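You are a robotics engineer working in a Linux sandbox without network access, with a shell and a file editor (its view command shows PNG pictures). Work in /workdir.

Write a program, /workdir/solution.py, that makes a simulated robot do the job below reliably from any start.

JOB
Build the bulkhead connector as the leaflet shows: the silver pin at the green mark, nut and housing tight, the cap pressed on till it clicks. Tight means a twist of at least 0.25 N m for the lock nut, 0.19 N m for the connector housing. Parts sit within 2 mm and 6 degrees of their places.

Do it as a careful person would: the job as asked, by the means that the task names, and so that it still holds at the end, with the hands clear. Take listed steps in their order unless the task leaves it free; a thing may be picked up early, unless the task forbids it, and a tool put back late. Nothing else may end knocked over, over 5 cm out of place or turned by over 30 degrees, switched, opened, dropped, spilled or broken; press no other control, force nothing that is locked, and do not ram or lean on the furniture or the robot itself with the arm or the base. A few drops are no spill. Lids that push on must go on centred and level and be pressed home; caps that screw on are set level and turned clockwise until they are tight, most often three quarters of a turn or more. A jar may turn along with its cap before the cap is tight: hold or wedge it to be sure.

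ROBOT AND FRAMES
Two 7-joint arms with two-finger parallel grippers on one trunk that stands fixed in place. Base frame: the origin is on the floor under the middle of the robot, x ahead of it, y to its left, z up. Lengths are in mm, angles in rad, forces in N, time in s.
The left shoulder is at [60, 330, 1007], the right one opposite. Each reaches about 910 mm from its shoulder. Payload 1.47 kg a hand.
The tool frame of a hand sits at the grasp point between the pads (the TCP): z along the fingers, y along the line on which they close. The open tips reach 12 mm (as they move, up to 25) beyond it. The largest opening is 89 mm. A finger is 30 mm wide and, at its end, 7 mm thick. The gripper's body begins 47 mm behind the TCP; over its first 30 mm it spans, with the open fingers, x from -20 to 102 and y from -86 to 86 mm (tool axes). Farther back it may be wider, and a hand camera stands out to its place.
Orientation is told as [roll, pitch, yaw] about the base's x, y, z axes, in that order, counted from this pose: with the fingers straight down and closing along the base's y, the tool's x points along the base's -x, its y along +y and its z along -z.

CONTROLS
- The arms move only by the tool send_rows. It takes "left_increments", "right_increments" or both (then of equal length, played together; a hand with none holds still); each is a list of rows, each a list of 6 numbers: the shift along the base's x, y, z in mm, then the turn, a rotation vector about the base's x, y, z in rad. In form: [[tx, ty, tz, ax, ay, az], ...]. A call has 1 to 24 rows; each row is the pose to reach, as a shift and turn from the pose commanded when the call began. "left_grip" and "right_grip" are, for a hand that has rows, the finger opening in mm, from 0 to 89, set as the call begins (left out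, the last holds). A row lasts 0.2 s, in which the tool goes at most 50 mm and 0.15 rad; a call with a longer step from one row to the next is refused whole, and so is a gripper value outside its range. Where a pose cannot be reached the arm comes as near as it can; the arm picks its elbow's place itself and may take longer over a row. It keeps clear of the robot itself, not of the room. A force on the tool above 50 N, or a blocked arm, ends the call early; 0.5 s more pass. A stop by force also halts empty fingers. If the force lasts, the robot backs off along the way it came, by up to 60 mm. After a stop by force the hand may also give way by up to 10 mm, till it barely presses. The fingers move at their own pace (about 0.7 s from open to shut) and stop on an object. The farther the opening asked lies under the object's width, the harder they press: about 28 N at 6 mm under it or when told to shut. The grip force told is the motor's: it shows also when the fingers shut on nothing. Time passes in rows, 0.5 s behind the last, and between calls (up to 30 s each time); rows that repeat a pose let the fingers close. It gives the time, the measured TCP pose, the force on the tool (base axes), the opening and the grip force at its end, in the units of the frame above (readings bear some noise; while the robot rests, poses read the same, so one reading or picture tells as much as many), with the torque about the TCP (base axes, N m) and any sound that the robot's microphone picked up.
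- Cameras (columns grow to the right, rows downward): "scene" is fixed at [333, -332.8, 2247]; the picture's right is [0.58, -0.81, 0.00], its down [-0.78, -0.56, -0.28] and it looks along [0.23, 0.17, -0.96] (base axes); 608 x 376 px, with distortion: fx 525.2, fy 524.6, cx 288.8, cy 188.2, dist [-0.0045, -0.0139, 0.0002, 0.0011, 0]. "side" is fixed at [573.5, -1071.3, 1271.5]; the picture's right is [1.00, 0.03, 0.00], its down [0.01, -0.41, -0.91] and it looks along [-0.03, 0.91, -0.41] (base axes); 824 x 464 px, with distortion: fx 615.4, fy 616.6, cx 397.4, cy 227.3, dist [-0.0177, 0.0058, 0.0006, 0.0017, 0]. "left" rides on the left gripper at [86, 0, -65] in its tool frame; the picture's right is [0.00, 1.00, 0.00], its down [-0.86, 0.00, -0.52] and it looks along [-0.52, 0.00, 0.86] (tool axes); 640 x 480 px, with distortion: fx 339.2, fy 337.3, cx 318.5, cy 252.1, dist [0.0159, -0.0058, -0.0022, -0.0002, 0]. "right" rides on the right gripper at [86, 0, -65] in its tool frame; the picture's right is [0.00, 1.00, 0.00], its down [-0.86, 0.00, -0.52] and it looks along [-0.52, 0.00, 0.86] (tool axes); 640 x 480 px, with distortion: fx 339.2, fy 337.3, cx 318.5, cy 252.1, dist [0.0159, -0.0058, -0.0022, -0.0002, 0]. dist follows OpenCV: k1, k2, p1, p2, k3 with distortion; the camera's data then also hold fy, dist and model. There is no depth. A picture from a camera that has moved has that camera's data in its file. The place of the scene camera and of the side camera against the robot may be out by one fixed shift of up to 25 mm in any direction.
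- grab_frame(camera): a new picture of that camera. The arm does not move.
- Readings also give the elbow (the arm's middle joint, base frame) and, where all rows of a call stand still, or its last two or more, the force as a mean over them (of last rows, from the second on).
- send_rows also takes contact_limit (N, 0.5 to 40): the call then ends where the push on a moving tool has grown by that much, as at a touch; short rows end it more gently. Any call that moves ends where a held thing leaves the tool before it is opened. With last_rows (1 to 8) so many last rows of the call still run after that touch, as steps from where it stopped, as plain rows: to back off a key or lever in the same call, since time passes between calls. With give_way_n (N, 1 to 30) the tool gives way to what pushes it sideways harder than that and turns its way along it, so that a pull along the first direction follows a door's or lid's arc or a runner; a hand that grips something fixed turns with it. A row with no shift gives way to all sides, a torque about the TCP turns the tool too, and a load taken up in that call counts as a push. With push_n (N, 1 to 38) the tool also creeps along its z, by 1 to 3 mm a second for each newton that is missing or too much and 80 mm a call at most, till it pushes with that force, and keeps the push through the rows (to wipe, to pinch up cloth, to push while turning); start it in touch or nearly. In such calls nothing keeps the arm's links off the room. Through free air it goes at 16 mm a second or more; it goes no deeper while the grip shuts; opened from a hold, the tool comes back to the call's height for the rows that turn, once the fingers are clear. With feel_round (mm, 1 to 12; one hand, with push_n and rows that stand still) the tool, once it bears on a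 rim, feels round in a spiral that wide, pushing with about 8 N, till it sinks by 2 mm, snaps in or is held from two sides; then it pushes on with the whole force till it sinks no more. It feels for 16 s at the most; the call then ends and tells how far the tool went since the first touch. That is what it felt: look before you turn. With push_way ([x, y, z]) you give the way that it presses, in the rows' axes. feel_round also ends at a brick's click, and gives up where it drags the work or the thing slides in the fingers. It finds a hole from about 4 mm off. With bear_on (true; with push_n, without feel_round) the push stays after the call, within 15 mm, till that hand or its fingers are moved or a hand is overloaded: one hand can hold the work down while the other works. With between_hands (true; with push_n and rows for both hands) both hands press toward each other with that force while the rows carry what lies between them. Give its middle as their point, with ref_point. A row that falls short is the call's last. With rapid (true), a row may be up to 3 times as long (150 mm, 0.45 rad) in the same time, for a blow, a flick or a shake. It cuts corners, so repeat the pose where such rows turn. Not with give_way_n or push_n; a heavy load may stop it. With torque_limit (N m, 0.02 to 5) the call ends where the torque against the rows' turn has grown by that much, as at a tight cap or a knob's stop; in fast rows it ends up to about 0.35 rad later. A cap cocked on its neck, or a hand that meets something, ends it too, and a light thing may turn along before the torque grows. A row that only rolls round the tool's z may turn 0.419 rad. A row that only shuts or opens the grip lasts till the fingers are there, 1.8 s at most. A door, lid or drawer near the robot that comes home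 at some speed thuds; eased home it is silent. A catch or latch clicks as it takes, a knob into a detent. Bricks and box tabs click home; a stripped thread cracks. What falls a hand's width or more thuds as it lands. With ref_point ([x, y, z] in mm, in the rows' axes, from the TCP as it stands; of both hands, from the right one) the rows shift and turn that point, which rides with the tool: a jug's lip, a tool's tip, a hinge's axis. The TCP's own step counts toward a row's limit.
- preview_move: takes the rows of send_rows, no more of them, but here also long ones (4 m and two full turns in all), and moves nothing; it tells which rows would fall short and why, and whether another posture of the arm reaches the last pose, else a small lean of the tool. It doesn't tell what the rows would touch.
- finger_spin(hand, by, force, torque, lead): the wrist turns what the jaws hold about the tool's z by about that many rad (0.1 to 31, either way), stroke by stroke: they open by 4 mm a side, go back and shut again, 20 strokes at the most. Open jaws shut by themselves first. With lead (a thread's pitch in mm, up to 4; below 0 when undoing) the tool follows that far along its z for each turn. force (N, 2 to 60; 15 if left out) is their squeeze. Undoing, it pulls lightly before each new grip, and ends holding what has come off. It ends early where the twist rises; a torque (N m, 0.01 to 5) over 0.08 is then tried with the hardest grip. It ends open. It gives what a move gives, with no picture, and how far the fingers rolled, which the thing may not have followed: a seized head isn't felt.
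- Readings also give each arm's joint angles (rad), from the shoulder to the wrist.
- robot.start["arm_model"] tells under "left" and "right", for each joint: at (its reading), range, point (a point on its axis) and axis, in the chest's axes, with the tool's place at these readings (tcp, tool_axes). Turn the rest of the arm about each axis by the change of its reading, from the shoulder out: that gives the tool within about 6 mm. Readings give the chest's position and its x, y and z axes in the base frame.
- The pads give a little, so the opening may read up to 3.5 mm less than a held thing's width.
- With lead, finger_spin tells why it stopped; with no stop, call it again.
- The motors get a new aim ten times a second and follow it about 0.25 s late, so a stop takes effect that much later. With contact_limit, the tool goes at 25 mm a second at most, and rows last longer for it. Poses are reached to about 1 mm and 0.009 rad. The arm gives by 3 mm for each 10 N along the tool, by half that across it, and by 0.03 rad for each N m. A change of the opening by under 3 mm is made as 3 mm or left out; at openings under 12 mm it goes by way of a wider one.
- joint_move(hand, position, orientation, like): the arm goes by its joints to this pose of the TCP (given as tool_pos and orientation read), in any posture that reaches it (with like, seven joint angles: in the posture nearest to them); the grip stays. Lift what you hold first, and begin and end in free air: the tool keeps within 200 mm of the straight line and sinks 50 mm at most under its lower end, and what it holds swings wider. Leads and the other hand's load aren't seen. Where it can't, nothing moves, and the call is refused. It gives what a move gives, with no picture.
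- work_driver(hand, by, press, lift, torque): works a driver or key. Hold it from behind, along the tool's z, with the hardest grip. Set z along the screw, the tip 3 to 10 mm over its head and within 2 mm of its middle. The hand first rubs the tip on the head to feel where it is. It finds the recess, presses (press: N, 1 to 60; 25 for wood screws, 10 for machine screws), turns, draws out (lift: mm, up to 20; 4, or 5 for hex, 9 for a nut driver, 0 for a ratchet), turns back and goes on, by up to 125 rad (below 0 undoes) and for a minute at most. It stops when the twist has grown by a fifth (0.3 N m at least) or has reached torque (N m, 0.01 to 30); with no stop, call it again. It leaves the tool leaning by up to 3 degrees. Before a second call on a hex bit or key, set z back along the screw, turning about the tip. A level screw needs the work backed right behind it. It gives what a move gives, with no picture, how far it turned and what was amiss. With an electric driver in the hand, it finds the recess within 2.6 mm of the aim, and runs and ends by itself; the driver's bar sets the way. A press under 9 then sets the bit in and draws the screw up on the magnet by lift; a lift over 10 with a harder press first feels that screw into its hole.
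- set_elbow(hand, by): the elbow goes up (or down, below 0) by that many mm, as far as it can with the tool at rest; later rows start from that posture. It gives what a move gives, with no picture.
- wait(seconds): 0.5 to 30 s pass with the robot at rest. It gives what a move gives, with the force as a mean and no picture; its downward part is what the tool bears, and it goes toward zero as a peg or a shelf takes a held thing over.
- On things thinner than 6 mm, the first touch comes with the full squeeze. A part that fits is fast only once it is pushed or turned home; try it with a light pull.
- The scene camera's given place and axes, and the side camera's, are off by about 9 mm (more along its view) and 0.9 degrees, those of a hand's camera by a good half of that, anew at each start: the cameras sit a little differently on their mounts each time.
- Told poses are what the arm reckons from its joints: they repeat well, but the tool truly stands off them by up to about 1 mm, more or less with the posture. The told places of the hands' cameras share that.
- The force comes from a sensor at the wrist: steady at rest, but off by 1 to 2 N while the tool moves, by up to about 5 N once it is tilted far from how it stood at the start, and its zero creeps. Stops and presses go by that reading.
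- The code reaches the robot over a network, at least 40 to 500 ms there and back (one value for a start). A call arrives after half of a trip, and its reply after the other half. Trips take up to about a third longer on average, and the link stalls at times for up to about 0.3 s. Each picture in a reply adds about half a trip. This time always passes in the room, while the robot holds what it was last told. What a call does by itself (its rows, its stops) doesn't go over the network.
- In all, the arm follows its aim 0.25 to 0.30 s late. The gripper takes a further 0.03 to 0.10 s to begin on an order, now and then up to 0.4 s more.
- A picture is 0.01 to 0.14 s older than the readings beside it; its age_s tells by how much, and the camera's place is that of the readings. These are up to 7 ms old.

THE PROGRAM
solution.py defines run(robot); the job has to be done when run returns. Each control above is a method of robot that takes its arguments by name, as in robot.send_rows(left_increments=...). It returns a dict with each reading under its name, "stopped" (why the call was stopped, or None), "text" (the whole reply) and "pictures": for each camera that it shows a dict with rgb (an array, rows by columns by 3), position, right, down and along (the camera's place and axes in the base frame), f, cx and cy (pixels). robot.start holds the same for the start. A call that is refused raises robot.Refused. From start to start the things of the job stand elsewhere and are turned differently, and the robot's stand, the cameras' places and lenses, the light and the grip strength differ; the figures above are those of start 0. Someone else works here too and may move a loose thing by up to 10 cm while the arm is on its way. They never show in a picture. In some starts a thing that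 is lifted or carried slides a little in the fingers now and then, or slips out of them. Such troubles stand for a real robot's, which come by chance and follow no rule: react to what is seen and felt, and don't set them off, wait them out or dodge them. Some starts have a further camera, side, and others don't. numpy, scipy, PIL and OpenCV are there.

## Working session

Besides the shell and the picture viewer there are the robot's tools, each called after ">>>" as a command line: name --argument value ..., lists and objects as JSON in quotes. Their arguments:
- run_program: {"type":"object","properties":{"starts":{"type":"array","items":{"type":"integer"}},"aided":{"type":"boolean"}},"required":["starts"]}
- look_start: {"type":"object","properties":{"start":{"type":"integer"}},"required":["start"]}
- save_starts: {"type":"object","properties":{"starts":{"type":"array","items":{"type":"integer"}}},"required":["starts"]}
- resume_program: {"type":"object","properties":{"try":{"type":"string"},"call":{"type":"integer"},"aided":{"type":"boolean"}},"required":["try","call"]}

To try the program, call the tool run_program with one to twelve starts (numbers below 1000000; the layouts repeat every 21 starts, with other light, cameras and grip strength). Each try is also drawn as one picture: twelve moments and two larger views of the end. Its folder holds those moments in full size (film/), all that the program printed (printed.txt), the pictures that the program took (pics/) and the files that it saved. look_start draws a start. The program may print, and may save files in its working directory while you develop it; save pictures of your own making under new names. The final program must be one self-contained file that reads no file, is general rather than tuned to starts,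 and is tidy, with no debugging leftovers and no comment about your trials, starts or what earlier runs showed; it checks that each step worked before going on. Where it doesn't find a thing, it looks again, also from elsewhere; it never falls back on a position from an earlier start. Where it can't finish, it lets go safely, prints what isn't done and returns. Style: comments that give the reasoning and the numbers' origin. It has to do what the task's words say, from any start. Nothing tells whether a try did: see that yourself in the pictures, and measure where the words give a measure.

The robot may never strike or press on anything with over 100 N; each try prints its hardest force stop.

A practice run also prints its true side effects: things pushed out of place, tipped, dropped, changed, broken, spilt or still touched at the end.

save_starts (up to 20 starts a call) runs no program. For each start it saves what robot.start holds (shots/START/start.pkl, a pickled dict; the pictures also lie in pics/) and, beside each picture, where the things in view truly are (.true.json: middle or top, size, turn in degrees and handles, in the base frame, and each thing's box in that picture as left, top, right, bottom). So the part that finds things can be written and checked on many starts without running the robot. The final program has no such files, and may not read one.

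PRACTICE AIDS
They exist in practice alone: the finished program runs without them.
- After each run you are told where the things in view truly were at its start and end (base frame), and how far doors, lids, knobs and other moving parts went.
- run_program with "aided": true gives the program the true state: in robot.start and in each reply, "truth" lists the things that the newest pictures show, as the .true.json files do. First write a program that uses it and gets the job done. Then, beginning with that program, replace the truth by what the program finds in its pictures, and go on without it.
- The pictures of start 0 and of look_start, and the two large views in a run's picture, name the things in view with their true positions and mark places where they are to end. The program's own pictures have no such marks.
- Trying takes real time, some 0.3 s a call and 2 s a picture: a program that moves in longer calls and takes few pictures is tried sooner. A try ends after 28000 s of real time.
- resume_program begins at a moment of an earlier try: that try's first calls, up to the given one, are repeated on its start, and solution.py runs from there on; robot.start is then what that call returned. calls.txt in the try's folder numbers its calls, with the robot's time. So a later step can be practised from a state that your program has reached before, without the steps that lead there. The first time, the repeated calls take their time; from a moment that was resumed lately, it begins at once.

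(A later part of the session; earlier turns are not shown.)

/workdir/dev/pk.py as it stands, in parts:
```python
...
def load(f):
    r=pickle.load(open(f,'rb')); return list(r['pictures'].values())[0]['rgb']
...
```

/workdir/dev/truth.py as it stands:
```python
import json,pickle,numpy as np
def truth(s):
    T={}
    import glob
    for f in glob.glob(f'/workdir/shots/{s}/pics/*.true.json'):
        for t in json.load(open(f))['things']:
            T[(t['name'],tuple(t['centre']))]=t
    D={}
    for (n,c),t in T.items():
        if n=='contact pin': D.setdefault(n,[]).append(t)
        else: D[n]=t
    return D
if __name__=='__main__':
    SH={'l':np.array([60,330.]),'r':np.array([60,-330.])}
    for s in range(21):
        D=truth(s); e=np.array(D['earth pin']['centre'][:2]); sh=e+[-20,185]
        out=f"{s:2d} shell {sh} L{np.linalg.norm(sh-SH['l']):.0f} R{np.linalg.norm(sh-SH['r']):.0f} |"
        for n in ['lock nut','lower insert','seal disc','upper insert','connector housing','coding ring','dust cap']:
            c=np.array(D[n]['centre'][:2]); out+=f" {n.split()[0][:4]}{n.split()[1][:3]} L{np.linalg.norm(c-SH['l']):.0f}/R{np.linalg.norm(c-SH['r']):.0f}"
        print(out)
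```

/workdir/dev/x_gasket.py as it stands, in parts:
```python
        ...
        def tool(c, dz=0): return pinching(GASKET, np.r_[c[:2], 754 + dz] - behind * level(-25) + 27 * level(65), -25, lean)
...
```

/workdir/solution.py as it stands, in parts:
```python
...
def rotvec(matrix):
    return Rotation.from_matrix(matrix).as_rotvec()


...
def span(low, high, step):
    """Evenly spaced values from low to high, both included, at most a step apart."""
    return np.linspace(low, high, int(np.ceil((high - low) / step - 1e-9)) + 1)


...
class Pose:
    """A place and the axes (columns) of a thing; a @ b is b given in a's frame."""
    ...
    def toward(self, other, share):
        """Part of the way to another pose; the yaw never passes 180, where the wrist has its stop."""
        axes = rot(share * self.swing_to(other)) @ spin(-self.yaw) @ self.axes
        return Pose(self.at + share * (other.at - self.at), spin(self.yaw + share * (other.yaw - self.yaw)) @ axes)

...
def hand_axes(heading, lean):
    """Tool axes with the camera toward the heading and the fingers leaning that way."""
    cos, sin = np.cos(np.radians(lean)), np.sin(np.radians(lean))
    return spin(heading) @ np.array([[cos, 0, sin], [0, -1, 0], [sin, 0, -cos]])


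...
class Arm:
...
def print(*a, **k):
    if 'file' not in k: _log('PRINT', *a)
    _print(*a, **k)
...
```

```bash
cd /workdir; cat src/i_job.py src/j_run.py
```

```text
# ---------------------------------------------------------------------------------------------
# The job
# ---------------------------------------------------------------------------------------------

CENTRE = Pose(np.zeros(3))  # the seat of a part that needs no turning, in the shell's frame
HOVER = 12.0  # a part is checked this far above the connector
RELAY = 60.0  # the cost of laying a part on its side again: more than that of any way to stand it up
# Where to try when a part does not go in: along the heading (the direction that the fingers do
# not centre), across it, and turned (degrees).
NUDGES = [(0, 0, 0), (1, 0, 0), (-1, 0, 0), (0, 0, 3), (0, 0, -3), (0, 0.9, 0), (0, -0.9, 0), (2, 0, 0), (-2, 0, 0)]
# A pin that has swung in the fingers misses by much more. Only on the rack is there room to feel that far.
RACK_NUDGES = [(along, 0, 0) for along in sorted(span(-12.5, 12.5, 2.5), key=abs)]


class Job:
    def __init__(self, robot):
        self.bench = Bench(robot)
        self.core = Pose(np.zeros(3), spin(KEY))  # the lower insert's axis and green mark in the shell's frame
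        self.proud = 0.0  # how far above its rest the gasket has been felt

    def fitter(self):
        """The arm that inspects, presses and turns. The arms disagree by up to 2 mm, so one does it all."""
        return self.bench.nearer_arm(self.bench.shell.at)

    # Taking and setting down

    def take(self, grasp):
        arm, part, pose, bench = grasp.arm, grasp.part, grasp.source, self.bench
        over = part.top(pose) - (pose @ grasp.hold).apply(hand_points(grasp.opening))[:, 2].min()
        bench.travel(arm, (pose @ grasp.hold).shifted((over + 22) * UP), grasp.opening)
        if part not in bench.fallen:
            pose = bench.resight(part, arm.look())
        if pose is None:
            raise Missed(f"the {part.name} is not where it was")
        goal = pose @ grasp.hold
        arm.glide(goal.shifted((over + 6) * UP))
        if part is GASKET or part in PINS and pose.tilt > ON_ITS_SIDE:
            # So thin a thing is squeezed out again unless the fingertips bear on what it lies on.
            arm.lower(goal.shifted(-3 * UP), 4, step=1)
            arm.follow([arm.tool.shifted(-UP)] * 2)
        else:
            arm.lower(goal, 5, step=2.5)
        if arm.tool.at[2] > goal.at[2] + (5 if part in bench.fallen else 3):
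            raise Missed(f"the fingers touched something on their way to the {part.name}")
        arm.grip(part.width - part.squeeze)
        if part is SEAL:  # rubber takes a moment to settle between the pads
            arm.follow([arm.tool] * 3)
        # The pads give by up to 3.5 mm, and they may have caught a pin by its collar.
        widest = (2 * part.radius if part in PINS else part.width) + 3
        if not (arm.gripping and part.width - 5.5 <= arm.opening <= widest):
            arm.grip(grasp.opening)
            raise Missed(f"the fingers did not close on the {part.name}")
        held = arm.tool.inverse() @ pose
        held.at[1] = grasp.hold.inverse().at[1]  # the fingers have pushed it into their middle
        arm.held = part, held
        del bench.lying[part]
        return pose

    def check_in_hand(self, arm, view):
        """Measure how the part sits in the fingers now; it may have slid between the pads."""
        part, held = arm.held
        if part in PINS:  # the camera sees a pin nearly end on, and it mirrors what is around it
            return
        # The soft seal is an oval while it is held.
        squash = Pose(np.zeros(3), np.diag([1, min((arm.opening + 0.8) / part.width, 1) if part is SEAL else 1, 1]))
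        believed, frame = view.tool @ squash @ held, spin(view.tool.yaw)
        pivot = held.inverse().apply([0, 0, tip_reach(part.width) - 4])
        loose = 4 if part is GASKET else 0.3  # held by its wall, it can sag and swing
        slack = (2, 0.2, 2, loose, 1.5, 2 if part.period else loose)
        slides = [nudged(believed, np.array([x, 0, z, 0, pitch, 0]), frame, pivot)
                  for x, z, pitch in lattice(span(-9, 9, 1.5), span(-max(part.slide, 10), 5, 1.5), span(-12, 12, 4))]
        slid = best_pose(view, part.shape, [believed] + slides, width=0.9)
        (pose, support), (other, more) = (fit([view], part.shape, start, slack, frame, pivot, reaches=(3, 2, 1.5))
                                          for start in (believed, slid))
        if more > support + 0.08:
            pose, support = other, more
        seen = view.tool.inverse() @ pose
        seen = Pose(seen.at, rot(rotvec(seen.axes)))
        # One picture is good to about 3 mm in depth and 4 degrees; within that the grip is the better guide.
        if support > 0.3 and (part is GASKET or seen.distance_to(held) > 3.5 or seen.angle_to(held) > 4.5):
            arm.held = part, seen

    def feel_in(self, arm, goal, within, nudges):
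        """Lower the held part onto a pose, trying beside it if it stops more than so far above."""
        part, held = arm.held
        for along, across, turn in nudges:
            if turn and not part.period:
                continue
            tool = Pose(goal.at + spin(arm.tool.yaw) @ [along, across, 0], spin(turn) @ goal.axes) @ held.inverse()
            arm.rise(3 * bool(along or across or turn))
            arm.glide(Pose(np.r_[tool.at[:2], arm.tool.at[2]], tool.axes))
            arm.lower(tool, 6)
            self.bench.check_hold(arm)
            if arm.tool.at[2] < tool.at[2] + within:
                arm.grip(part.width + 10)
                arm.held = None
                return True
        return False

    def insert(self, arm, seat):
        """Bring the held part to its seat (in the shell's frame, at bench height). True if it went in."""
        part, bench = arm.held[0], self.bench

        def hovering():
            return (bench.shell @ seat).shifted((bench.built + HOVER + part.slide) * UP) @ arm.held[1].inverse()

        for _ in range(1 if part in PINS else 2):  # each miss swings a pin further round in the fingers
            bench.travel(arm, hovering())
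            for _ in range(3):
                view = arm.look()
                self.check_in_hand(arm, view)
                bench.anchor(view, arm)
                if arm.tool.distance_to(hovering()) < 3 and arm.tool.angle_to(hovering()) < 2.5:
                    break
                bench.travel(arm, hovering())
            fingers = arm.held[1].inverse().apply(hand_points(round(arm.opening)))[:, 2].min()
            low = max(part.rest - 1.5, part.floor - fingers)
            # A part may hang 5 mm lower in the fingers than it seems; one that has missed stops 10 mm short.
            if self.feel_in(arm, (bench.shell @ seat).shifted(low * UP), 3 if part in PINS else 7.5, NUDGES):
                return True
        return False

    def set_down(self, arm, pose):
        """Put the held part down on the mat, or stand a pin in the rack."""
        part, bench = arm.held[0], self.bench
        racked = part in PINS and pose.at[2] > BENCH + 2 and pose.tilt < 1
        bench.travel(arm, pose.shifted((45 if racked else 20) * UP) @ arm.held[1].inverse())
        if not racked:
            self.feel_in(arm, pose.shifted(-6 * UP), np.inf, NUDGES[:1])
        elif not self.feel_in(arm, pose.shifted(9 * UP), 6, RACK_NUDGES):
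            self.let_go(arm)
        bench.lying[part] = pose

    def let_go(self, arm):
        """Put the held part on a free spot of the mat, just as it hangs."""
        part, pose = arm.held[0], arm.tool @ arm.held[1]
        self.set_down(arm, part.resting(self.bench.free_spots(part, pose.at)[0], pose.axes))

    def make_room(self, part):
        """Set aside a loose part that stands close to one that cannot be gripped. True if there was one."""
        bench, skin = self.bench, self.bench.lying[part].apply(part.skin)
        for other, source in bench.lying.items():
            if other is part or other in PINS or clearance(skin, block_of(other, source)[None]) > 30:
                continue
            blocks = bench.blocks(but=other)
            grasps = clear_grasps(bench.arms, other, source, blocks)
            targets = [other.resting(spot, source.axes) for spot in bench.free_spots(other, source.at)
                       if np.linalg.norm(skin - spot, axis=1).min() > 90]
            grasp = next(filter(None, (easiest(grasps, target, 1, blocks) for target in targets)), None)
            if grasp:
                with contextlib.suppress(Missed):
                    self.take(grasp)
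                    self.set_down(grasp.arm, grasp.target)
                grasp.arm.rise(70)
                if not bench.seek(other, grasp.arm.tool.at):
                    raise Stuck(f"the {other.name} is lost")
                return True
        return False

    def drag(self, part):
        """Draw a part that cannot be gripped out into the open. True if there was a way to try it."""
        bench, source = self.bench, self.bench.lying[part]
        ways = drags(bench.arms, part, source, bench.blocks(but=part)) if source.tilt > ON_ITS_SIDE else ()
        drag = min(ways, key=lambda way: way.cost, default=None)
        if drag:
            arm, start = drag.arm, source @ drag.hold
            bench.travel(arm, start.shifted(20 * UP), 0)
            arm.lower(start.shifted(-4 * UP), 3, step=1)
            shift = drag.target.at - source.at
            arm.follow([arm.tool.shifted(share * shift) for share in span(0, 1, 0.05)], push_n=5, push_way=[0, 0, -1])
            arm.rise(70)
        return bool(drag)

    def stopovers(self, part, source):
        """Poses in which to put a part down, the most useful first: cost, pose, step it may be turned by."""
        bench = self.bench
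        spots = list(enumerate(bench.free_spots(part, source.at)))
        balance = np.degrees(np.arctan2(part.radius, part.height / 2))  # tilted less, it rocks onto its base

        def tilted(tilt):
            return rot(np.radians(tilt - source.tilt) * level(heading_of(source.axes[:, 2]) + 90)) @ source.axes

        if source.tilt > ON_ITS_HEAD:  # first onto its side, well out, where the hand can lean far
            axes = rot([0, np.radians(90 + (90 - balance) / 3), 0]) @ spin(180)
            for rank, spot in enumerate(bench.free_spots(part, np.r_[760, source.at[1:]])):
                yield rank / 5, part.resting(spot, axes), 1
            yield RELAY, part.resting(spots[0][1], source.axes), 1
            return
        if part not in PINS:
            for share, (rank, spot) in itertools.product((0, 0.45, 0.75) if source.tilt > ON_ITS_SIDE else (0,), spots):
                yield 10 + 43 * share + rank / 5, part.resting(spot, tilted(share * balance)), 1
        elif source.tilt < ON_ITS_SIDE or lies_flat(source):
            for slot in bench.free_slots():
                yield 10, Pose(slot, tilted(0)), 1
        if source.tilt > ON_ITS_SIDE:  # it may have to be laid another way round before it can be stood up
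            for (rank, spot), heading in itertools.product(spots, range(0, 360, 30)):
                axes = spin(heading - heading_of(source.axes[:, 2])) @ tilted(90)
                yield RELAY + 2 * rank, part.resting(spot, axes), 360

    def way_home(self, grasps, part, seat):
        """The best of these grasps for putting a part on the connector, or None."""
        if part in PINS:  # the pin must be well in its hole before the fingers come down to the others
            grasps = [grasp for grasp in grasps if grasp.lowest > part.floor - part.mouth + 8]
        goal = (self.bench.shell @ seat).shifted(max(part.rest, part.floor - part.bite) * UP)
        return easiest(grasps, goal, part.period, self.bench.blocks(but=part, connector=False))

    def cost_onward(self, part, pose, seat):
        """What it will cost to go on from a stopover."""
        bench, blocks = self.bench, self.bench.blocks(but=part)
        if pose.tilt < ON_ITS_SIDE and part in bench.fallen:
            return 0
        grasps = clear_grasps(bench.arms, part, pose, blocks)
        if pose.tilt < ON_ITS_SIDE:
            home = self.way_home(grasps, part, seat)
            return min(home.cost if home else np.inf, 15 + grasps[0].cost if grasps else np.inf)
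        handy = [grasp for grasp in grasps if grasp.source is pose and grasp.cost < 7]
        stands = itertools.takewhile(lambda stop: stop[0] < RELAY, self.stopovers(part, pose))
        way = next(filter(None, (easiest(handy, stand, 1, blocks) for _, stand, _ in stands)), None)
        if way is None and part in PINS:
            way = self.way_home(handy, part, seat)
        return way.cost if way else 100  # laid in the open, it can at least be taken again

    def plan(self, part, seat, failed):
        """A grasp and True for the way to the connector, or else one that leaves the part better placed."""
        bench, source, blocks = self.bench, self.bench.lying[part], self.bench.blocks(but=part)
        grasps, fallen = clear_grasps(bench.arms, part, source, blocks, failed), part in bench.fallen
        best = direct = self.way_home(grasps, part, seat) if not fallen or part in PINS and lies_flat(source) else None
        least = best.cost + 20 * fallen if best else np.inf  # a fallen pin is better stood in the rack first
        for cost, pose, period in self.stopovers(part, source):
            grasp = easiest(grasps, pose, period, blocks) if cost < least else None
            if grasp and cost + grasp.cost < least:
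                cost += grasp.cost + self.cost_onward(part, grasp.target, seat)
                if cost < least:
                    best, least = grasp, cost
        return best, best is direct

    def mount(self, part, seat):
        """Fetch a part and put it on the connector. Gives the arm that did it."""
        bench, failed, trust = self.bench, [], True
        for _ in range(15):
            grasp, home = self.plan(part, seat, failed)
            if grasp is None:  # one that seemed to stand may in truth be propped on something
                changed = self.make_room(part) or self.drag(part)
                if not ((changed or trust) and bench.seek(part, bench.lying[part].at, trust=False)):
                    raise Stuck(f"there is no clear way to take the {part.name}")
                trust = False
                continue
            arm, trust, done = grasp.arm, True, False
            try:
                source = self.take(grasp)
                done = home and self.insert(arm, Pose(seat.at, bench.shell.axes.T @ grasp.target.axes))
                if not done:
                    self.set_down(arm, source if home else grasp.target)
            except Missed as trouble:
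                print(f"{trouble}; looking again")
                trust = not failed
                failed.append(grasp.source @ grasp.hold)
            last = arm.tool.at
            at_connector = np.hypot(*(last - bench.shell.at)[:2]) < 60
            if at_connector:
                bench.built = max(bench.built, part.rest + part.height)
            if done:
                return arm
            arm.rise(70)
            found = bench.seek(part, last, trust)
            if at_connector and (not found or bench.on_barrel(part)):
                bench.forget(part)  # it may have dropped into its place; the step's own check will tell
                return arm
            if not found:
                raise Stuck(f"the {part.name} is lost")
        raise Stuck(f"the {part.name} could not be fitted")

    def inspect(self, part, seat):
        """Where a part really sits on the connector, in the shell's frame, or None if it is not there."""
        bench = self.bench
        view = bench.look_at(bench.shell.at + (part.rest + part.height) * UP, 160, self.fitter, lean=20)
        bench.anchor(view, self.fitter)
        expected = (bench.shell @ seat).shifted(part.rest * UP)
        if part in (GASKET, NUT, RING):  # what they sit on stands out above them
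            view = view.without(bench.shell.apply(circle(24, bench.built)[:, :3]))
        heights = span(-9 if part is NUT else 0, 30, 1.5)
        pose = best_pose(view, part.shape, [expected.shifted(up * UP) for up in heights])
        pose, support = fit([view], part.shape, pose, (0.4, 0.4, 4, 2, 2, 3 if part.period else 0.01))
        if part is HOUSING:  # its outline is lost against the flange, which has the same green
            support = painted(view, pose.apply(face_points(part)), part.paint)
        return bench.shell.inverse() @ pose if support > 0.45 else None

    def upright(self, heading, tips, opening):
        """The tool straight down over the connector, its fingertips at this height."""
        place = self.bench.shell.at + (tips + tip_reach(opening)) * UP
        return Pose(place, hand_axes(self.fitter.outward(place) + heading, 0))

    def press(self, part, force, heading=0.0):
        """Press a part down with the fingertips. Gives how far it still stands above its rest."""
        bench, arm, opening = self.bench, self.fitter, part.spread
        top = part.rest + max(high for _, outer, _, high in part.shape.tubes if outer > opening / 2)
        bench.travel(arm, self.upright(heading, bench.built + 30, opening), opening)
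        arm.lower(self.upright(heading, top - 2, opening), 5, step=2.5)
        arm.follow([arm.tool] * 8, push_n=force)
        above = arm.tool.at[2] - self.upright(heading, top, opening).at[2]
        # The arm's aim has sunk by 0.7 mm a newton. Spread fingers open, lest they take the part along.
        arm.glide(arm.tool.shifted((bench.built + 20 - top + 0.7 * force) * UP), opening=1.15 * opening)
        return above

    def tighten(self, part, tips, needed):
        """Screw a part down, fingertips at this height, until it bears the needed twist. Gives the turns."""
        bench, arm = self.bench, self.fitter
        opening, stroke = part.width + 14, 2 * ROLL - 20
        start = self.upright(ROLL, tips, part.width)
        bench.travel(arm, start.shifted((bench.built + 30 - tips) * UP), opening)
        arm.glide(start.shifted((part.rest + part.height + 5 - tips) * UP))
        if not arm.lower(start, 6, step=4):
            raise Stuck(f"the fingers cannot get round the {part.name}")
        for strokes in range(12):  # it takes four turns at most, that is seven strokes
            zero, peak, angle = arm.twist, 0.0, 0.0
            arm.grip(part.width - 12)
            while angle < stroke - 5 and peak < 1.2 * needed:
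                # Rows of 0.1 rad: the twist then overshoots no further than the pads would slip anyway.
                rows = [Pose(arm.tool.at - THREAD * turn / 360 * UP, spin(-turn) @ arm.tool.axes)
                        for turn in span(0, stroke - angle, 5.7)[1:]]
                if not arm.follow(rows, torque_limit=0.22):
                    peak = self.bear(arm, 1.55 * needed + zero) - zero
                angle = start.yaw - arm.tool.yaw
            arm.grip(opening)
            if peak >= 1.2 * needed:
                arm.rise(bench.built + 14 - tips)
                return (strokes * stroke + angle) / 360
            # The part has drawn the hand aside, so the first move misses by that much. A grip off
            # the middle would lever the shell out of its pocket.
            arm.glide(start)
            arm.glide(start)
        raise Stuck(f"the {part.name} does not get tight")

    def bear(self, arm, twist):
        """Turn on in small steps, reading the twist at rest, until it reaches this. Gives the highest."""
        peak = -np.inf
        for _ in range(10):
            arm.follow([Pose(arm.tool.at, spin(-1.7) @ arm.tool.axes)] * 3)
            peak = max(peak, arm.twist)
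            if peak > twist:
                break
        return peak

    def fit_part(self, part, seat=CENTRE):
        """Mount a part and see that it sits. One that has fallen off again is fetched once more."""
        for _ in range(2):
            self.mount(part, seat)
            sits = self.bed_gasket() if part is GASKET else self.settle(part, seat)
            if sits:
                return sits
            if not self.bench.seek(part, self.bench.shell.at):
                break
        raise Stuck(f"the {part.name} does not sit in its place")

    def settle(self, part, seat):
        """Where a part sits, or None if it does not; one that seems to hang too high is pressed home."""
        felt_home = False
        for heading in (0, 90, 45, None):
            pose = self.inspect(part, seat)
            if pose and (felt_home or pose.at[2] < part.rest + 2.5 and pose.tilt < 7):
                return pose
            felt_home = heading is not None and self.press(part, 10, heading) < 1.5
        return None

    def bed_gasket(self):
        """It tends to hang on the barrel's thread, so it is pressed down all round. True once it lies flat."""
        heights = [np.inf]
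        for heading in (90, 0, 45, -45, 90, 0):
            heights.append(self.press(GASKET, 10, heading))
            self.proud = max(heights[-2:])
            if self.proud < 2.5:  # fingertips that miss it land 4 mm lower, on the flange
                return self.proud > -2 or self.inspect(GASKET, CENTRE) is not None
        return False

    # The steps of the leaflet

    def gasket(self):
        self.fit_part(GASKET)

    def screw_down(self, part, tips, needed, home):
        """Tighten a threaded part, and see that it has run all the way down."""
        travel = THREAD * self.tighten(part, tips, needed)
        self.bench.built = max(self.bench.built - travel, home + part.height, 45)
        if part.rest - travel > home + 1:
            raise Stuck(f"the {part.name} has jammed on its thread")

    def nut(self):
        for _ in range(3):
            pose = self.fit_part(NUT)
            if pose.at[2] > NUT.rest - 3.5 or self.press(NUT, 5) > -4:
                # The fingertips must keep above the gasket, or its drag would pass for tightness.
                return self.screw_down(NUT, 31 + max(self.proud, 0), 0.25, 28)
            # Its faces look alike, but upside down it falls past the thread.
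            self.bench.lying[NUT] = NUT.upended(self.bench.shell.shifted(28 * UP))
            self.bench.fallen.add(NUT)
        raise Stuck("the lock nut does not catch its thread")

    def lower_insert(self):
        pose = self.fit_part(LOWER, self.core)
        self.core = Pose(np.r_[pose.at[:2], 0], spin(pose.yaw))

    def hole(self, number):
        """A hole of the lower insert in the shell's frame; number 0 is at the green mark."""
        return self.core @ Pose(PITCH_CIRCLE * level(60 * number), spin(60 * number))

    def read_holes(self, arm, pins):
        """What stands in each hole, seen from above; if not so many pins, it looks again otherwise."""
        bench = self.bench
        for turn, lean in ((0, 28), (50, 28), (-50, 22)):
            view = bench.look_at(bench.shell.at + EARTH.mouth * UP, 150, arm, turn, lean)
            bench.anchor(view, arm)
            found = [pin_in(view, (bench.shell @ self.hole(number)).apply(EARTH.mouth * UP)) for number in range(6)]
            if found[0] == EARTH.name and found.count(None) == 6 - pins:
                break
        return found

    def pins(self):
        bench, found = self.bench, [None] * 6
        for count, pin in enumerate(PINS, 1):
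            for _ in range(3):
                # The holes nearest the robot come first, where they hide least from the camera.
                number = next(number for number in (0, 5, 4, 3, 1, 2) if not found[number])
                now = self.read_holes(self.mount(pin, self.hole(number)), count)
                if now[0] == EARTH.name and now.count(None) == 6 - count:
                    found = now
                    break
                if pin is EARTH and pin.name in now:  # in the wrong hole: it is drawn out again
                    bench.lying[pin] = (bench.shell @ self.hole(now.index(pin.name))).shifted(pin.rest * UP)
                    bench.built = pin.mouth
                elif not bench.seek(pin, bench.shell.at):
                    break
            if found.count(None) != 6 - count:
                raise Stuck(f"a {pin.name} is not in its hole")

    def seal(self):
        self.fit_part(SEAL, self.core)

    def upper_insert(self):
        self.fit_part(UPPER, self.core)

    def housing(self):
        self.fit_part(HOUSING)
        self.screw_down(HOUSING, 55, 0.19, 38)

    def ring(self):
        self.fit_part(RING)

    def cap(self):
        for arm in self.bench.arms:
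            arm.heard_snap = False
        self.fit_part(CAP)
        for force in (20, 28, 36):
            self.press(CAP, force)
            if any(arm.heard_snap for arm in self.bench.arms):
                return
        raise Stuck("the cap does not click")


def run(robot):
    job = Job(robot)
    steps = [("finding the parts", job.bench.survey), ("gasket", job.gasket), ("lock nut", job.nut),
             ("lower insert", job.lower_insert), ("pins", job.pins), ("seal disc", job.seal),
             ("upper insert", job.upper_insert), ("housing", job.housing), ("coding ring", job.ring),
             ("cap", job.cap)]
    try:
        while steps:
            steps[0][1]()
            steps.pop(0)
    except (Stuck, robot.Refused) as trouble:
        print(f"Stopped: {trouble}. Not done: {', '.join(name for name, _ in steps)}.")
    for arm in job.bench.arms:
        with contextlib.suppress(Stuck, Missed, robot.Refused):
            if arm.held:
                job.let_go(arm)
            elif arm.grip_force > 5:
                arm.grip(arm.opening + 12)
        with contextlib.suppress(robot.Refused):
            job.bench.park(arm)
```

```bash
cd /workdir; cat dev/tail.py 2>/dev/null | head -120; ls dev; cat dev/build.sh; cat dev/world.py
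```

```text
build.sh
cal0.pkl
collect1.py
ed1.py
ed10.py
ed11.py
ed12.py
ed2.py
ed3.py
ed4.py
ed5.py
ed6.py
ed7.py
ed8.py
ed9.py
ex1.py
ex10.py
ex11.py
ex12.py
ex13.py
ex14.py
ex15.py
ex16.py
ex17.py
ex18.py
ex19.py
ex2.py
ex20.py
ex21.py
ex22.py
ex23.py
ex24.py
ex25.py
ex26.py
ex27.py
ex28.py
ex29.py
ex3.py
ex30.py
ex31.py
ex32.py
ex33.py
ex34.py
ex35.py
ex36.py
ex37.py
ex38.py
ex39.py
ex4.py
ex40.py
ex41.py
ex42.py
ex43.py
ex44.py
ex45.py
ex46.py
ex47.py
ex48.py
ex49.py
ex5.py
ex50.py
ex51.py
ex52.py
ex53.py
ex54.py
ex55.py
ex56.py
ex57.py
ex6.py
ex7.py
ex8.py
ex9.py
joints.py
lib0.py
mont.py
mount_r0.npy
moves.py
off.py
pk.py
reg1.py
resume.sh
sub.py
t1.py
t2.py
t3.py
track.py
truth.py
vis0.py
vm.py
world.py
x_drop.py
x_gasket.py
x_mid.py
x_near.py
x_pick.py
x_pins.py
x_resume.py
x_slip.py
z_debug.py
#!/bin/bash
# build.sh [final|STOP_AT]
cd /workdir
cat src/[a-y]_*.py > solution.py
if [ "$1" != final ]; then
  if [ -n "$1" ]; then sed "s/^_STOP_AT = None/_STOP_AT = '$1'/" dev/z_debug.py >> solution.py; else cat dev/z_debug.py >> solution.py; fi
fi
python -m py_compile solution.py && wc -l solution.py
"""offline Job in a layout's state just before a part is due"""
import sys; sys.path.insert(0,'/workdir/dev')
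from off import *
from truth import truth
NAMES={GASKET:'flange gasket',NUT:'lock nut',LOWER:'lower insert',SEAL:'seal disc',UPPER:'upper insert',HOUSING:'connector housing',RING:'coding ring',CAP:'dust cap'}
ORDER=[GASKET,NUT,LOWER,*PINS,SEAL,UPPER,HOUSING,RING,CAP]
BUILT={GASKET:45,NUT:45,LOWER:45,EARTH:55,SEAL:93,UPPER:93,HOUSING:93,RING:98,CAP:98,**{g:93 for g in GOLD}}
class Rob: start=pickle.load(open('/workdir/shots/0/start.pkl','rb'))
Rob.start.setdefault('text','')
@functools.lru_cache(None)
def T(s): return truth(s)
def world(s,part):
    D=T(s); job=Job(Rob); b=job.bench; e=np.array(D['earth pin']['centre'][:2])
    sh=np.r_[e+[-20,185],BENCH]; b.fixture=b.shell=Pose(sh); b.rack=Pose(sh+[0,-185,0]); b.stand=Pose(sh+[0,170,0]); b.built=BUILT[part]
    pins=[D['earth pin']]+sorted(D['contact pin'],key=lambda t:np.linalg.norm(sh-t['centre']))
    for p in ORDER[ORDER.index(part):]:
        if p in PINS: b.lying[p]=Pose(np.r_[pins[PINS.index(p)]['centre'][:2],BENCH+4])
        else: t=D[NAMES[p]]; b.lying[p]=Pose(np.r_[t['centre'][:2],BENCH+p.start],spin(t['yaw'] if p.period else 0))
    seat=job.hole((0,5,4,3,1,2)[PINS.index(part)]) if part in PINS else job.core if part.period else Pose(np.zeros(3))
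    return job,seat
def desc(g,src):
    t,u=src@g.hold,g.target@g.hold; ln=lambda t:np.degrees(np.arcsin(t.axes[2,0]))
    return '%s h%.0f lean %.0f -> h%.0f lean %.0f gap %.0f to %s spare %.0f %.0f'%(g.arm.side,t.yaw,ln(t),u.yaw,ln(u),g.gap,g.target.at.round(),g.arm.spare(t),g.arm.spare(u))
if __name__=='__main__':
    for s in range(21):
        for p in ORDER:
            job,seat=world(s,p); t0=time.time()
            g,home=job.plan(p,seat,[]); r='NONE' if not g else None if home and g.cost<6 else (home,'%.1f'%g.cost,desc(g,job.bench.lying[p]))
            if r: print(s,p.name,job.bench.lying[p].at,r,'%.1fs'%(time.time()-t0))
```

```bash
cd /workdir; tail -32 runs/074_start194/calls.txt | cut -c1-400; python3 -c "
import pickle
s=pickle.load(open('shots/0/start.pkl','rb'))
import pprint
pprint.pprint(s['arm_model'])
"
```

```text
221 567.9 s send_rows
222 568.0 s grab_frame
223 575.4 s send_rows
224 577.1 s send_rows
225 581.4 s send_rows
226 582.5 s send_rows
227 584.0 s send_rows
228 586.8 s send_rows
229 592.0 s send_rows
230 594.4 s send_rows
231 597.8 s send_rows
232 599.5 s send_rows
233 603.0 s send_rows
234 604.2 s joint_move
235 608.3 s send_rows
236 612.0 s send_rows
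237 614.0 s send_rows
238 618.9 s send_rows
239 619.9 s joint_move
240 623.9 s send_rows
241 627.6 s send_rows
242 629.6 s send_rows
243 634.5 s send_rows
244 635.5 s joint_move
245 639.0 s send_rows
246 640.2 s send_rows
247 641.5 s send_rows
248 645.8 s send_rows
249 646.9 s send_rows
250 648.9 s send_rows
251 651.6 s send_rows
252 652.9 s send_rows
{'left': {'at': [0.68801,
                 -0.24574,
                 -0.24487,
                 2.141,
                 -0.06196,
                 1.23988,
                 -2.67088],
          'axis': [[0.0, 0.0, -1.0],
                   [0.635, 0.7725, 0.0],
                   [0.188, -0.1545, -0.9699],
                   [0.4344, 0.8988, -0.059],
                   [-0.843, 0.4288, 0.3249],
                   [0.4532, 0.8914, -0.0004],
                   [0.0003, 0.0003, 1.0]],
          'point': [[60.0, 330.0, 0.0],
                    [60.0, 330.0, 0.0],
                    [4.9, 375.3, 284.2],
                    [51.2, 353.7, 296.6],
                    [364.5, 199.8, 258.4],
                    [364.5, 199.8, 258.4],
                    [432.2, 165.3, 161.4]],
          'range': [[-3.05433, 3.05433],
                    [-2.02458, 2.05949],
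                    [-3.05433, 3.05433],
                    [-0.05236, 3.15905],
                    [-3.05433, 3.05433],
                    [-1.65806, 3.10669],
                    [-3.05433, 3.05433]],
          'slides': [False, False, False, False, False, False, False],
          'tcp': [432.2, 165.3, 11.6],
          'tool_axes': [[-1.0, -0.0003, 0.0003],
                        [-0.0003, 1.0, -0.0003],
                        [-0.0003, -0.0003, -1.0]]},
 'right': {'at': [-0.98175,
                  -0.26354,
                  0.12915,
                  2.15269,
                  0.03526,
                  1.25053,
                  2.27329],
           'axis': [[0.0, 0.0, 1.0],
                    [0.8315, 0.5556, 0.0],
                    [-0.1447, 0.2166, 0.9655],
                    [0.7554, 0.6544, -0.0336],
                    [0.6134, -0.7243, -0.3149],
                    [0.7631, 0.6463, -0.0002],
                    [-0.0002, 0.0, -1.0]],
           'point': [[60.0, -330.0, 0.0],
                     [60.0, -330.0, 0.0],
                     [17.6, -266.5, 282.9],
                     [51.1, -304.6, 296.4],
                     [279.1, -569.5, 262.1],
                     [279.1, -569.5, 262.1],
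                     [328.2, -627.5, 165.1]],
           'range': [[-3.05433, 3.05433],
                     [-2.02458, 2.05949],
                     [-3.05433, 3.05433],
                     [-0.05236, 3.15905],
                     [-3.05433, 3.05433],
                     [-1.65806, 3.10669],
                     [-3.05433, 3.05433]],
           'slides': [False, False, False, False, False, False, False],
           'tcp': [328.2, -627.5, 15.3],
           'tool_axes': [[-1.0, -0.0003, 0.0002],
                         [-0.0003, 1.0, 0.0],
                         [-0.0002, 0.0, -1.0]]}}
```

```bash
cd /workdir; cat dev/z_debug.py; cat dev/resume.sh; cat dev/x_slip.py; cat dev/joints.py | head -60
```

```text
# ---- debug tail ----
import pickle as _pk, sys as _sys, time as _time, traceback as _tb
np.set_printoptions(precision=1, suppress=True, linewidth=200)
_LOG = open('log.txt', 'w'); _N = [0, 0]; _T = {}
_NAMES = {GASKET: 'flange gasket', NUT: 'lock nut', LOWER: 'lower insert', SEAL: 'seal disc', UPPER: 'upper insert', HOUSING: 'connector housing', RING: 'coding ring', CAP: 'dust cap', EARTH: 'earth pin', **{p: 'contact pin' for p in GOLD}}
def _log(*a):
    print(*a, file=_LOG); _LOG.flush()
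_print = print
def print(*a, **k):
    if 'file' not in k: _log('PRINT', *a)
    _print(*a, **k)
def _notes(r):
    return [l[:200].replace('the force on the tool changed by as much as was asked; the commanded pose now lies on the row','F').split(chr(39)+'s line')[0] for l in r['text'].split('\n') if l and not l.startswith(('left_', 'right_', 'chest', 'time:', 'stops so far')) and 'joints allow' not in l]
def _wrap(cls, name):
    def deco(f):
        old = getattr(cls, name); setattr(cls, name, lambda *a, **k: f(old, *a, **k))
    return deco
def _ps(p):
    return 'None' if p is None else '%s yaw %.1f tilt %.1f' % (p.at, p.yaw, p.tilt)
def _truth(part, pose):
    c = pose.apply([0, 0, part.height / 2]); ts = [t for t in _T.get('now', []) if t['name'] == _NAMES[part]]
    if not ts: return 'no truth'
    t = min(ts, key=lambda t: np.linalg.norm(c - t['centre']))
    if part is LOWER: c = pose.apply([0, 1, part.height / 2])
    return 'err %s dyaw %.1f truetilt %s' % (c - t['centre'], wrap(pose.yaw - t['yaw'], part.period) if part.period else 0, t['tilt'])
@_wrap(Arm, 'look')
def _(old, s):
    r = s.robot.grab_frame(camera=s.side); _N[0] += 1; _N[1] += 1
    _T['now'] = r.get('truth', []); who = _sys._getframe(2).f_code.co_name
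    d = dict(pictures=r['pictures'], truth=_T['now'], mount=(s.mount.at, s.mount.axes), state={k: v for k, v in s.reply.items() if k not in ('pictures', 'arm_model')},
             held=s.held and (s.held[0].name, s.held[1].at, s.held[1].axes))
    b = _T['job'].bench
    d['bench'] = {k: (getattr(b, k).at, getattr(b, k).axes) for k in ('fixture', 'shell', 'rack') if getattr(b, k)}; d['lying'] = [(p.name, q.at, q.axes) for p, q in b.lying.items()]; d['stand'] = b.stand and (b.stand.at, b.stand.axes); d['built'] = b.built; d['core'] = (_T['job'].core.at, _T['job'].core.axes)
    name = 'v%03d_%s_%s' % (_N[0], _T.get('step', ''), who); _pk.dump(d, open(name + '.pkl', 'wb')); _log('  look', name, 'call', _N[1])
    return View(r['pictures'][s.side], s)
@_wrap(Arm, 'follow')
def _(old, s, poses, opening=None, **k):
    ok = old(s, poses, opening, **k); _N[1] += (len(poses) + 21) // 22
    who = _sys._getframe(2).f_code.co_name; e = s.tool.at - poses[-1].at
    if who != 'glide' or not ok or _notes(s.reply) or np.linalg.norm(e) > 2:
        _log('    %s %s t%.0f n%d' % (s.side[0], who, s.reply['time'], len(poses)), s.tool.at, 'e', e, 'h%.0f' % s.tool.yaw, 'F', s.force, 'Mz', s.twist, 'w', s.opening, s.grip_force, _notes(s.reply) or '')
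    return ok
@_wrap(Arm, 'unwind')
def _(old, s):
    r = old(s); _N[1] += 1; _log("  unwind", r, s.side, s.tool.at, s.joints, _notes(s.reply) or ""); return r
@_wrap(Bench, 'calibrate')
def _(old, s, arm):
    old(s, arm); _log('  calib', arm.side, arm.mount.at - CAMERA.at, np.degrees(rotvec(arm.mount.axes @ CAMERA.axes.T)).round(2).tolist(), _ps(s.fixture))
@_wrap(Bench, 'anchor')
def _(old, s, view, arm):
    old(s, view, arm); t = [(t['centre'][:2], t['yaw']) for t in _T['now'] if t['name'] == 'connector shell']
    _log('  anchor', _ps(s.fixture), '| shell', _ps(s.fixture.inverse() @ s.shell), t, _T['fits'][-2:])
_fit = fit
def fit(*a, **k):
    r = _fit(*a, **k); _T.setdefault('fits', []).append(round(float(r[1]), 2)); return r
@_wrap(Job, 'take')
def _(old, s, grasp):
    src = s.bench.lying[grasp.part]; t = src @ grasp.hold; u = grasp.target @ grasp.hold; ln = lambda t: np.degrees(np.arcsin(t.axes[2, 0]))
    _log(' take', grasp.part.name, grasp.arm.side, 'h%.0f lean %.0f -> h%.0f lean %.0f gap %.0f' % (t.yaw, ln(t), u.yaw, ln(u), grasp.gap), _ps(src), 'to', grasp.target.at, 'cost %.1f' % grasp.cost, 'spare %.0f %.0f' % (grasp.arm.spare(t), grasp.arm.spare(u)))
    return old(s, grasp)
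@_wrap(Bench, 'resight')
def _(old, s, part, view):
    p = old(s, part, view); _log('  resight', _ps(p), _T['fits'][-1:], _truth(part, p) if p else ''); return p
@_wrap(Job, 'read_holes')
def _(old, s, arm, n):
    r = old(s, arm, n); _log('  holes', r); return r
@_wrap(Bench, 'seek')
def _(old, s, part, last, trust=True):
    t0 = _time.process_time(); r = old(s, part, last, trust); p = s.lying.get(part)
    _log('  SEEK', part.name, 'trust', trust, r, 'fallen', part in s.fallen, _ps(p), 'axis h%.0f' % heading_of(p.axes[:, 2]) if p else '', _truth(part, p) if p else '', 'cpu %.0f' % (_time.process_time() - t0)); return r
_ff = find_fallen
def find_fallen(ev, part, near=None):
    R = _ff(ev, part, near)
    for r in R: _log('  find_fallen %.2f' % r[0], len(ev), part.middle(r[1]), 'tilt %.0f' % r[1].tilt)
    return R
@_wrap(Job, 'set_down')
def _(old, s, arm, pose):
    _log('  set_down', _ps(pose)); return old(s, arm, pose)
@_wrap(Job, 'check_in_hand')
def _(old, s, arm, view):
    part, a = arm.held; old(s, arm, view); b = arm.held[1]; F = spin(view.tool.yaw); A, B = view.tool @ a, view.tool @ b
    _log('  inhand', part.name, 'moved', (B.at - A.at) @ F, np.degrees(rotvec(B.axes @ A.axes.T)) @ F, _T['fits'][-2:], '| before', _truth(part, A), '| after', _truth(part, B))
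@_wrap(Job, 'inspect')
def _(old, s, part, seat):
    height = part.rest; p = old(s, part, seat); _log('  inspect', part.name, 'want', height, _ps(p), _T['fits'][-1:], _truth(part, s.bench.shell @ (p or seat.shifted(height * UP)))); return p
@_wrap(Job, 'press')
def _(old, s, *a):
    r = old(s, *a); _log('  press', a[0].name, a[1:], 'above %.1f' % r); return r
@_wrap(Job, '__init__')
def _(old, s, robot):
    old(s, robot); _T['job'] = s
def _step(cls, n):
    @_wrap(cls, n)
    def _(old, s, *a):
        _T['step'] = n; _log('STEP', n, 'call', _N[1], 'cpu %.0f' % _time.process_time())
        if n == _STOP_AT: raise Stuck('debug stop')
        return old(s, *a)
_STOP_AT = None
_step(Bench, 'survey')
for _n in ('gasket', 'nut', 'lower_insert', 'pins', 'seal', 'upper_insert', 'housing', 'ring', 'cap'): _step(Job, _n)
_run = run
def run(robot):
    try: _run(robot)
    except Exception: _log(_tb.format_exc()); raise
    _log('END call', _N[1], 'cpu %.0f' % _time.process_time())
#!/bin/bash
# resume.sh RUN VIEWNUMBER 'python statements using job, b'
cd /workdir; dev/build.sh >/dev/null; cat dev/x_resume.py >> solution.py
cat >> solution.py <<EOF
def run(robot):
    job = _restore(robot, '$1', $2); b = job.bench
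    try:
        $3
    except Stuck as e: print('Stuck', e)
EOF
python - <<EOF
import pickle,glob
d=pickle.load(open(sorted(glob.glob('runs/$1/v*.pkl'))[$2-1],'rb')); t=d['state']['time']
L=[l.split() for l in open('runs/$1/calls.txt')]
print('resume call',next(l for l in L if float(l[1])>=t-.06 and l[3]=='grab_frame'))
EOF

_DROP = {}
@_wrap(Bench, 'travel')
def _(old, s, arm, goal, opening=None):
    if not _DROP:
        rng = _DROP['rng'] = np.random.default_rng(int(abs(s.arms[0].robot.start['left_tool_pos'][0]) * 1e4) + _SEED)
        _DROP['todo'] = list(_WHICH(rng))
    rng = _DROP['rng']
    if arm.held and arm.held[0] in _DROP['todo'] and _sys._getframe(2).f_code.co_name == 'insert':
        part = arm.held[0]; _DROP['todo'].remove(part)
        height = max(s.safe_height(arm, arm.tool.toward(goal, sh)) for sh in span(0, 1, .05)); share = 0
        if rng.random() < (.15 if part in PINS else .45):
            h = (height - arm.tool.at[2]) * rng.uniform(.6, 1); arm.rise(h - 8)
            arm.follow([arm.tool.shifted(z * UP) for z in (4, 7, 8, 8)], arm.opening + 12)
        else:
            arm.rise(height - arm.tool.at[2]); g = Pose(np.r_[goal.at[:2], max(goal.at[2], height)], goal.axes); share = rng.uniform(.1, 1.05); a = arm.tool; n = int(a.distance_to(g) / 22 + abs(a.yaw - g.yaw) / 7) + 2
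            rows = [a.toward(g, x) for x in span(0, 1, 1 / n)[1:]]; cut = max(int(share * len(rows)), 1); rows += rows[-1:] * 4
            arm.follow(rows[:cut]); arm.follow(rows[cut:cut + 3] + rows[cut:cut + 3][-1:], arm.opening + 12)
        arm.held = None
        raise Missed(f'FORCED {part.name} {share:.1f}')
    return old(s, arm, goal, opening)
_SEED = 0
def _WHICH(rng):
    return [GASKET, LOWER, PINS[rng.integers(3)], PINS[3 + rng.integers(3)], HOUSING, [NUT, SEAL, UPPER, RING, CAP][rng.integers(5)]]
import sys; sys.path.insert(0,'/workdir/dev')
from off import *
for f in sorted(glob.glob(f'runs/{sys.argv[1]}/v*.pkl'))[int(sys.argv[2]):int(sys.argv[3])]:
    r=pickle.load(open(f,'rb')); h=list(r['pictures'])[0]; st=r['state']; t=tool_of(st,h)
    print(os.path.basename(f)[:-4].ljust(26),h[0],t.at.round(),'h%4.0f lean%4.0f'%(t.yaw,np.degrees(np.arcsin(t.axes[2,0]))),np.array(st[h+'_joint angles']),np.round(st[h+'_elbow']))
```

```bash
cd /workdir; dev/build.sh final >/dev/null; cat >> solution.py <<'EOF'
def run(robot):
    np.set_printoptions(precision=2, suppress=True, linewidth=200)
    arm = Arm(robot, 'left')
    print(arm.tool.at, arm.tool.yaw, arm.joints, arm.reply['left_elbow'])
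    print(robot.start['text'][-900:])
    goal = Pose(np.array([691., -61, 869]), hand_axes(76, -52))
    rows = [arm.tool.toward(goal, s) for s in span(0, 1, .1)[1:]]
    r = robot.preview_move(left_increments=[np.r_[p.at - arm.tool.at, rotvec(p.axes @ arm.tool.axes.T)].tolist() for p in rows])
    print(r['text'])
    print({k: v for k, v in r.items() if k not in ('text', 'pictures')})
EOF
```

```text
(no output)
```

>>> resume_program --try "074_start194" --call 231

```text
start 194: the program ran to its end; ended at 598 s after 1 calls; force stops 0; side effects: bk pin is still touched; picture: runs/075_start194/film.png
truly, at the start (base frame, mm): flange gasket middle [665.0, 270.0, 756.0], turned -90.0 degrees; lower insert middle [835.0, 66.0, 755.0], turned 175.0 degrees; earth pin middle [685.0, -85.0, 787.0], turned -90.0 degrees; contact pin middle [685.0, -121.0, 785.0], turned -90.0 degrees; contact pin middle [645.0, -49.0, 785.0], turned -90.0 degrees; contact pin middle [645.0, -85.0, 785.0], turned -90.0 degrees; contact pin middle [645.0, -121.0, 785.0], turned -90.0 degrees; contact pin middle [685.0, -49.0, 785.0], turned -90.0 degrees; seal disc middle [561.0, 158.0, 744.0], turned -150.0 degrees; upper insert middle [766.0, 373.0, 747.0], turned -109.0 degrees; coding ring middle [750.0, 116.0, 745.0], turned 75.0 degrees; lock nut middle [655.0, 402.0, 745.0], turned -131.0 degrees; connector housing middle [779.0, -28.0, 770.0], turned -64.0 degrees; dust cap middle [794.0, -124.0, 747.0], turned 71.0 degrees; connector shell middle [665.0, 100.0, 763.0], turned -90.0 degrees
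truly, at the end (base frame, mm): flange gasket middle [665.0, 100.0, 766.0], turned -89.0 degrees; lower insert middle [666.0, 100.0, 779.0], turned -92.0 degrees; earth pin middle [682.0, 141.0, 823.0], turned 110.0 degrees; contact pin middle [685.0, -121.0, 785.0], turned -90.0 degrees; contact pin middle [645.0, -49.0, 785.0], turned -90.0 degrees; contact pin middle [645.0, -85.0, 785.0], turned -90.0 degrees; contact pin middle [645.0, -121.0, 785.0], turned -90.0 degrees; contact pin middle [686.0, -49.0, 786.0], turned -90.0 degrees; seal disc middle [561.0, 158.0, 744.0], turned -150.0 degrees; upper insert middle [766.0, 373.0, 747.0], turned -109.0 degrees; coding ring middle [753.0, 117.0, 745.0], turned 71.0 degrees; lock nut middle [665.0, 100.0, 772.0], turned -133.0 degrees; connector housing middle [779.0, -28.0, 770.0], turned -64.0 degrees; dust cap middle [794.0, -124.0, 747.0], turned 71.0 degrees; connector shell middle [665.0, 100.0, 763.0], turned -90.0 degrees; connector leaflet middle [1015.0, 53.0, 873.0], turned -99.0 degrees
[677.1 139.6 868.4] 18.82697222969942 [0.265, 0.96, -0.066, 0.862, 0.225, 1.536, 0.52] [322.0, 263.1, 1132.0]
time: 597.8
left_tool_pos: [677.1, 139.6, 868.4]
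left_orientation: [0.037, -0.268, -2.813]
left_ft_force: [0.1, -0.1, -0.2]
left_moment: [0.02, 0.04, 0.03]
left_grip_width: 6.1
left_grip_force: 26.4
left_joint angles: [0.265, 0.96, -0.066, 0.862, 0.225, 1.536, 0.52]
left_elbow: [322.0, 263.1, 1132.0]
right_tool_pos: [649.9, -469.4, 980.3]
right_orientation: [0.0, 0.175, -3.142]
right_ft_force: [0.7, -0.1, -0.3]
right_moment: [0.0, 0.09, 0.0]
right_grip_width: 88.7
right_grip_force: 0.1
right_joint angles: [-0.229, 0.325, -0.021, 1.634, 0.058, 1.014, -0.274]
right_elbow: [199.0, -363.2, 1267.9]
left joints allow a turn about the tool's z of: [3.84, -2.618]
chest position: [-0.1, 0.0, 1007.2]
chest axes: [[1.0, 0.0, 0.0], [0.0, 1.0, 0.0], [0.0, 0.0, 1.0]]
left hand would fall short: row 2, 3, 4, 5, 6, 7, 8, 9, 10 (row 2: the arm is stretched; short by 11.0 mm and 0.07 rad; another posture of the arm reaches the last pose)
{'stopped': None, 'left hand would fall short': 'row 2, 3, 4, 5, 6, 7, 8, 9, 10 (row 2: the arm is stretched; short by 11.0 mm and 0.07 rad; another posture of the arm reaches the last pose)'}
```

>>> resume_program --try "074_start194" --call 230

```text
start 194: the program ran to its end; ended at 595 s after 1 calls; force stops 0; side effects: bk pin is still touched; picture: runs/076_start194/film.png
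truly, at the start (base frame, mm): flange gasket middle [665.0, 270.0, 756.0], turned -90.0 degrees; lower insert middle [835.0, 66.0, 755.0], turned 175.0 degrees; earth pin middle [685.0, -85.0, 787.0], turned -90.0 degrees; contact pin middle [685.0, -121.0, 785.0], turned -90.0 degrees; contact pin middle [645.0, -49.0, 785.0], turned -90.0 degrees; contact pin middle [645.0, -85.0, 785.0], turned -90.0 degrees; contact pin middle [645.0, -121.0, 785.0], turned -90.0 degrees; contact pin middle [685.0, -49.0, 785.0], turned -90.0 degrees; seal disc middle [561.0, 158.0, 744.0], turned -150.0 degrees; upper insert middle [766.0, 373.0, 747.0], turned -109.0 degrees; coding ring middle [750.0, 116.0, 745.0], turned 75.0 degrees; lock nut middle [655.0, 402.0, 745.0], turned -131.0 degrees; connector housing middle [779.0, -28.0, 770.0], turned -64.0 degrees; dust cap middle [794.0, -124.0, 747.0], turned 71.0 degrees; connector shell middle [665.0, 100.0, 763.0], turned -90.0 degrees
truly, at the end (base frame, mm): flange gasket middle [665.0, 100.0, 766.0], turned -89.0 degrees; lower insert middle [666.0, 100.0, 779.0], turned -92.0 degrees; earth pin middle [682.0, 154.0, 897.0], turned 107.0 degrees; contact pin middle [685.0, -121.0, 785.0], turned -90.0 degrees; contact pin middle [645.0, -49.0, 785.0], turned -90.0 degrees; contact pin middle [645.0, -85.0, 785.0], turned -90.0 degrees; contact pin middle [645.0, -121.0, 785.0], turned -90.0 degrees; contact pin middle [686.0, -49.0, 786.0], turned -90.0 degrees; seal disc middle [561.0, 158.0, 744.0], turned -150.0 degrees; upper insert middle [766.0, 373.0, 747.0], turned -109.0 degrees; coding ring middle [753.0, 117.0, 745.0], turned 71.0 degrees; lock nut middle [665.0, 100.0, 772.0], turned -133.0 degrees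; connector housing middle [779.0, -28.0, 770.0], turned -64.0 degrees; dust cap middle [794.0, -124.0, 747.0], turned 71.0 degrees; connector shell middle [665.0, 100.0, 763.0], turned -90.0 degrees; connector leaflet middle [1015.0, 53.0, 873.0], turned -99.0 degrees
[676.3 152.1 941.9] 15.618408576966813 [0.264, 1.145, -0.222, 0.312, 0.323, 1.911, 0.497] [341.0, 266.1, 1081.0]
time: 594.4
left_tool_pos: [676.3, 152.1, 941.9]
left_orientation: [0.002, -0.249, -2.869]
left_ft_force: [0.1, -0.2, -0.2]
left_moment: [0.04, 0.05, 0.01]
left_grip_width: 6.1
left_grip_force: 26.4
left_joint angles: [0.264, 1.145, -0.222, 0.312, 0.323, 1.911, 0.497]
left_elbow: [341.0, 266.1, 1081.0]
left hand out of reach, approached as far as the arm can: row 5 (row 5: the arm is stretched; short by 5.0 mm and 0.017 rad)
right_tool_pos: [650.0, -469.3, 980.2]
right_orientation: [0.0, 0.175, -3.142]
right_ft_force: [0.9, -0.1, -0.3]
right_moment: [0.01, 0.12, 0.01]
right_grip_width: 88.7
right_grip_force: 0.1
right_joint angles: [-0.229, 0.325, -0.021, 1.634, 0.058, 1.014, -0.274]
right_elbow: [199.0, -363.2, 1267.9]
left joints allow a turn about the tool's z of: [3.665, -2.618]
chest position: [-0.0, 0.0, 1007.2]
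chest axes: [[1.0, 0.0, -0.0001], [0.0, 1.0, 0.0], [0.0001, 0.0, 1.0]]
left hand would fall short: row 1, 2, 3, 4, 5, 6, 7, 8, 9, 10 (row 1: the arm is stretched; short by 20.0 mm and 0.105 rad; another posture of the arm reaches the last pose)
{'stopped': None, 'left hand would fall short': 'row 1, 2, 3, 4, 5, 6, 7, 8, 9, 10 (row 1: the arm is stretched; short by 20.0 mm and 0.105 rad; another posture of the arm reaches the last pose)'}
```

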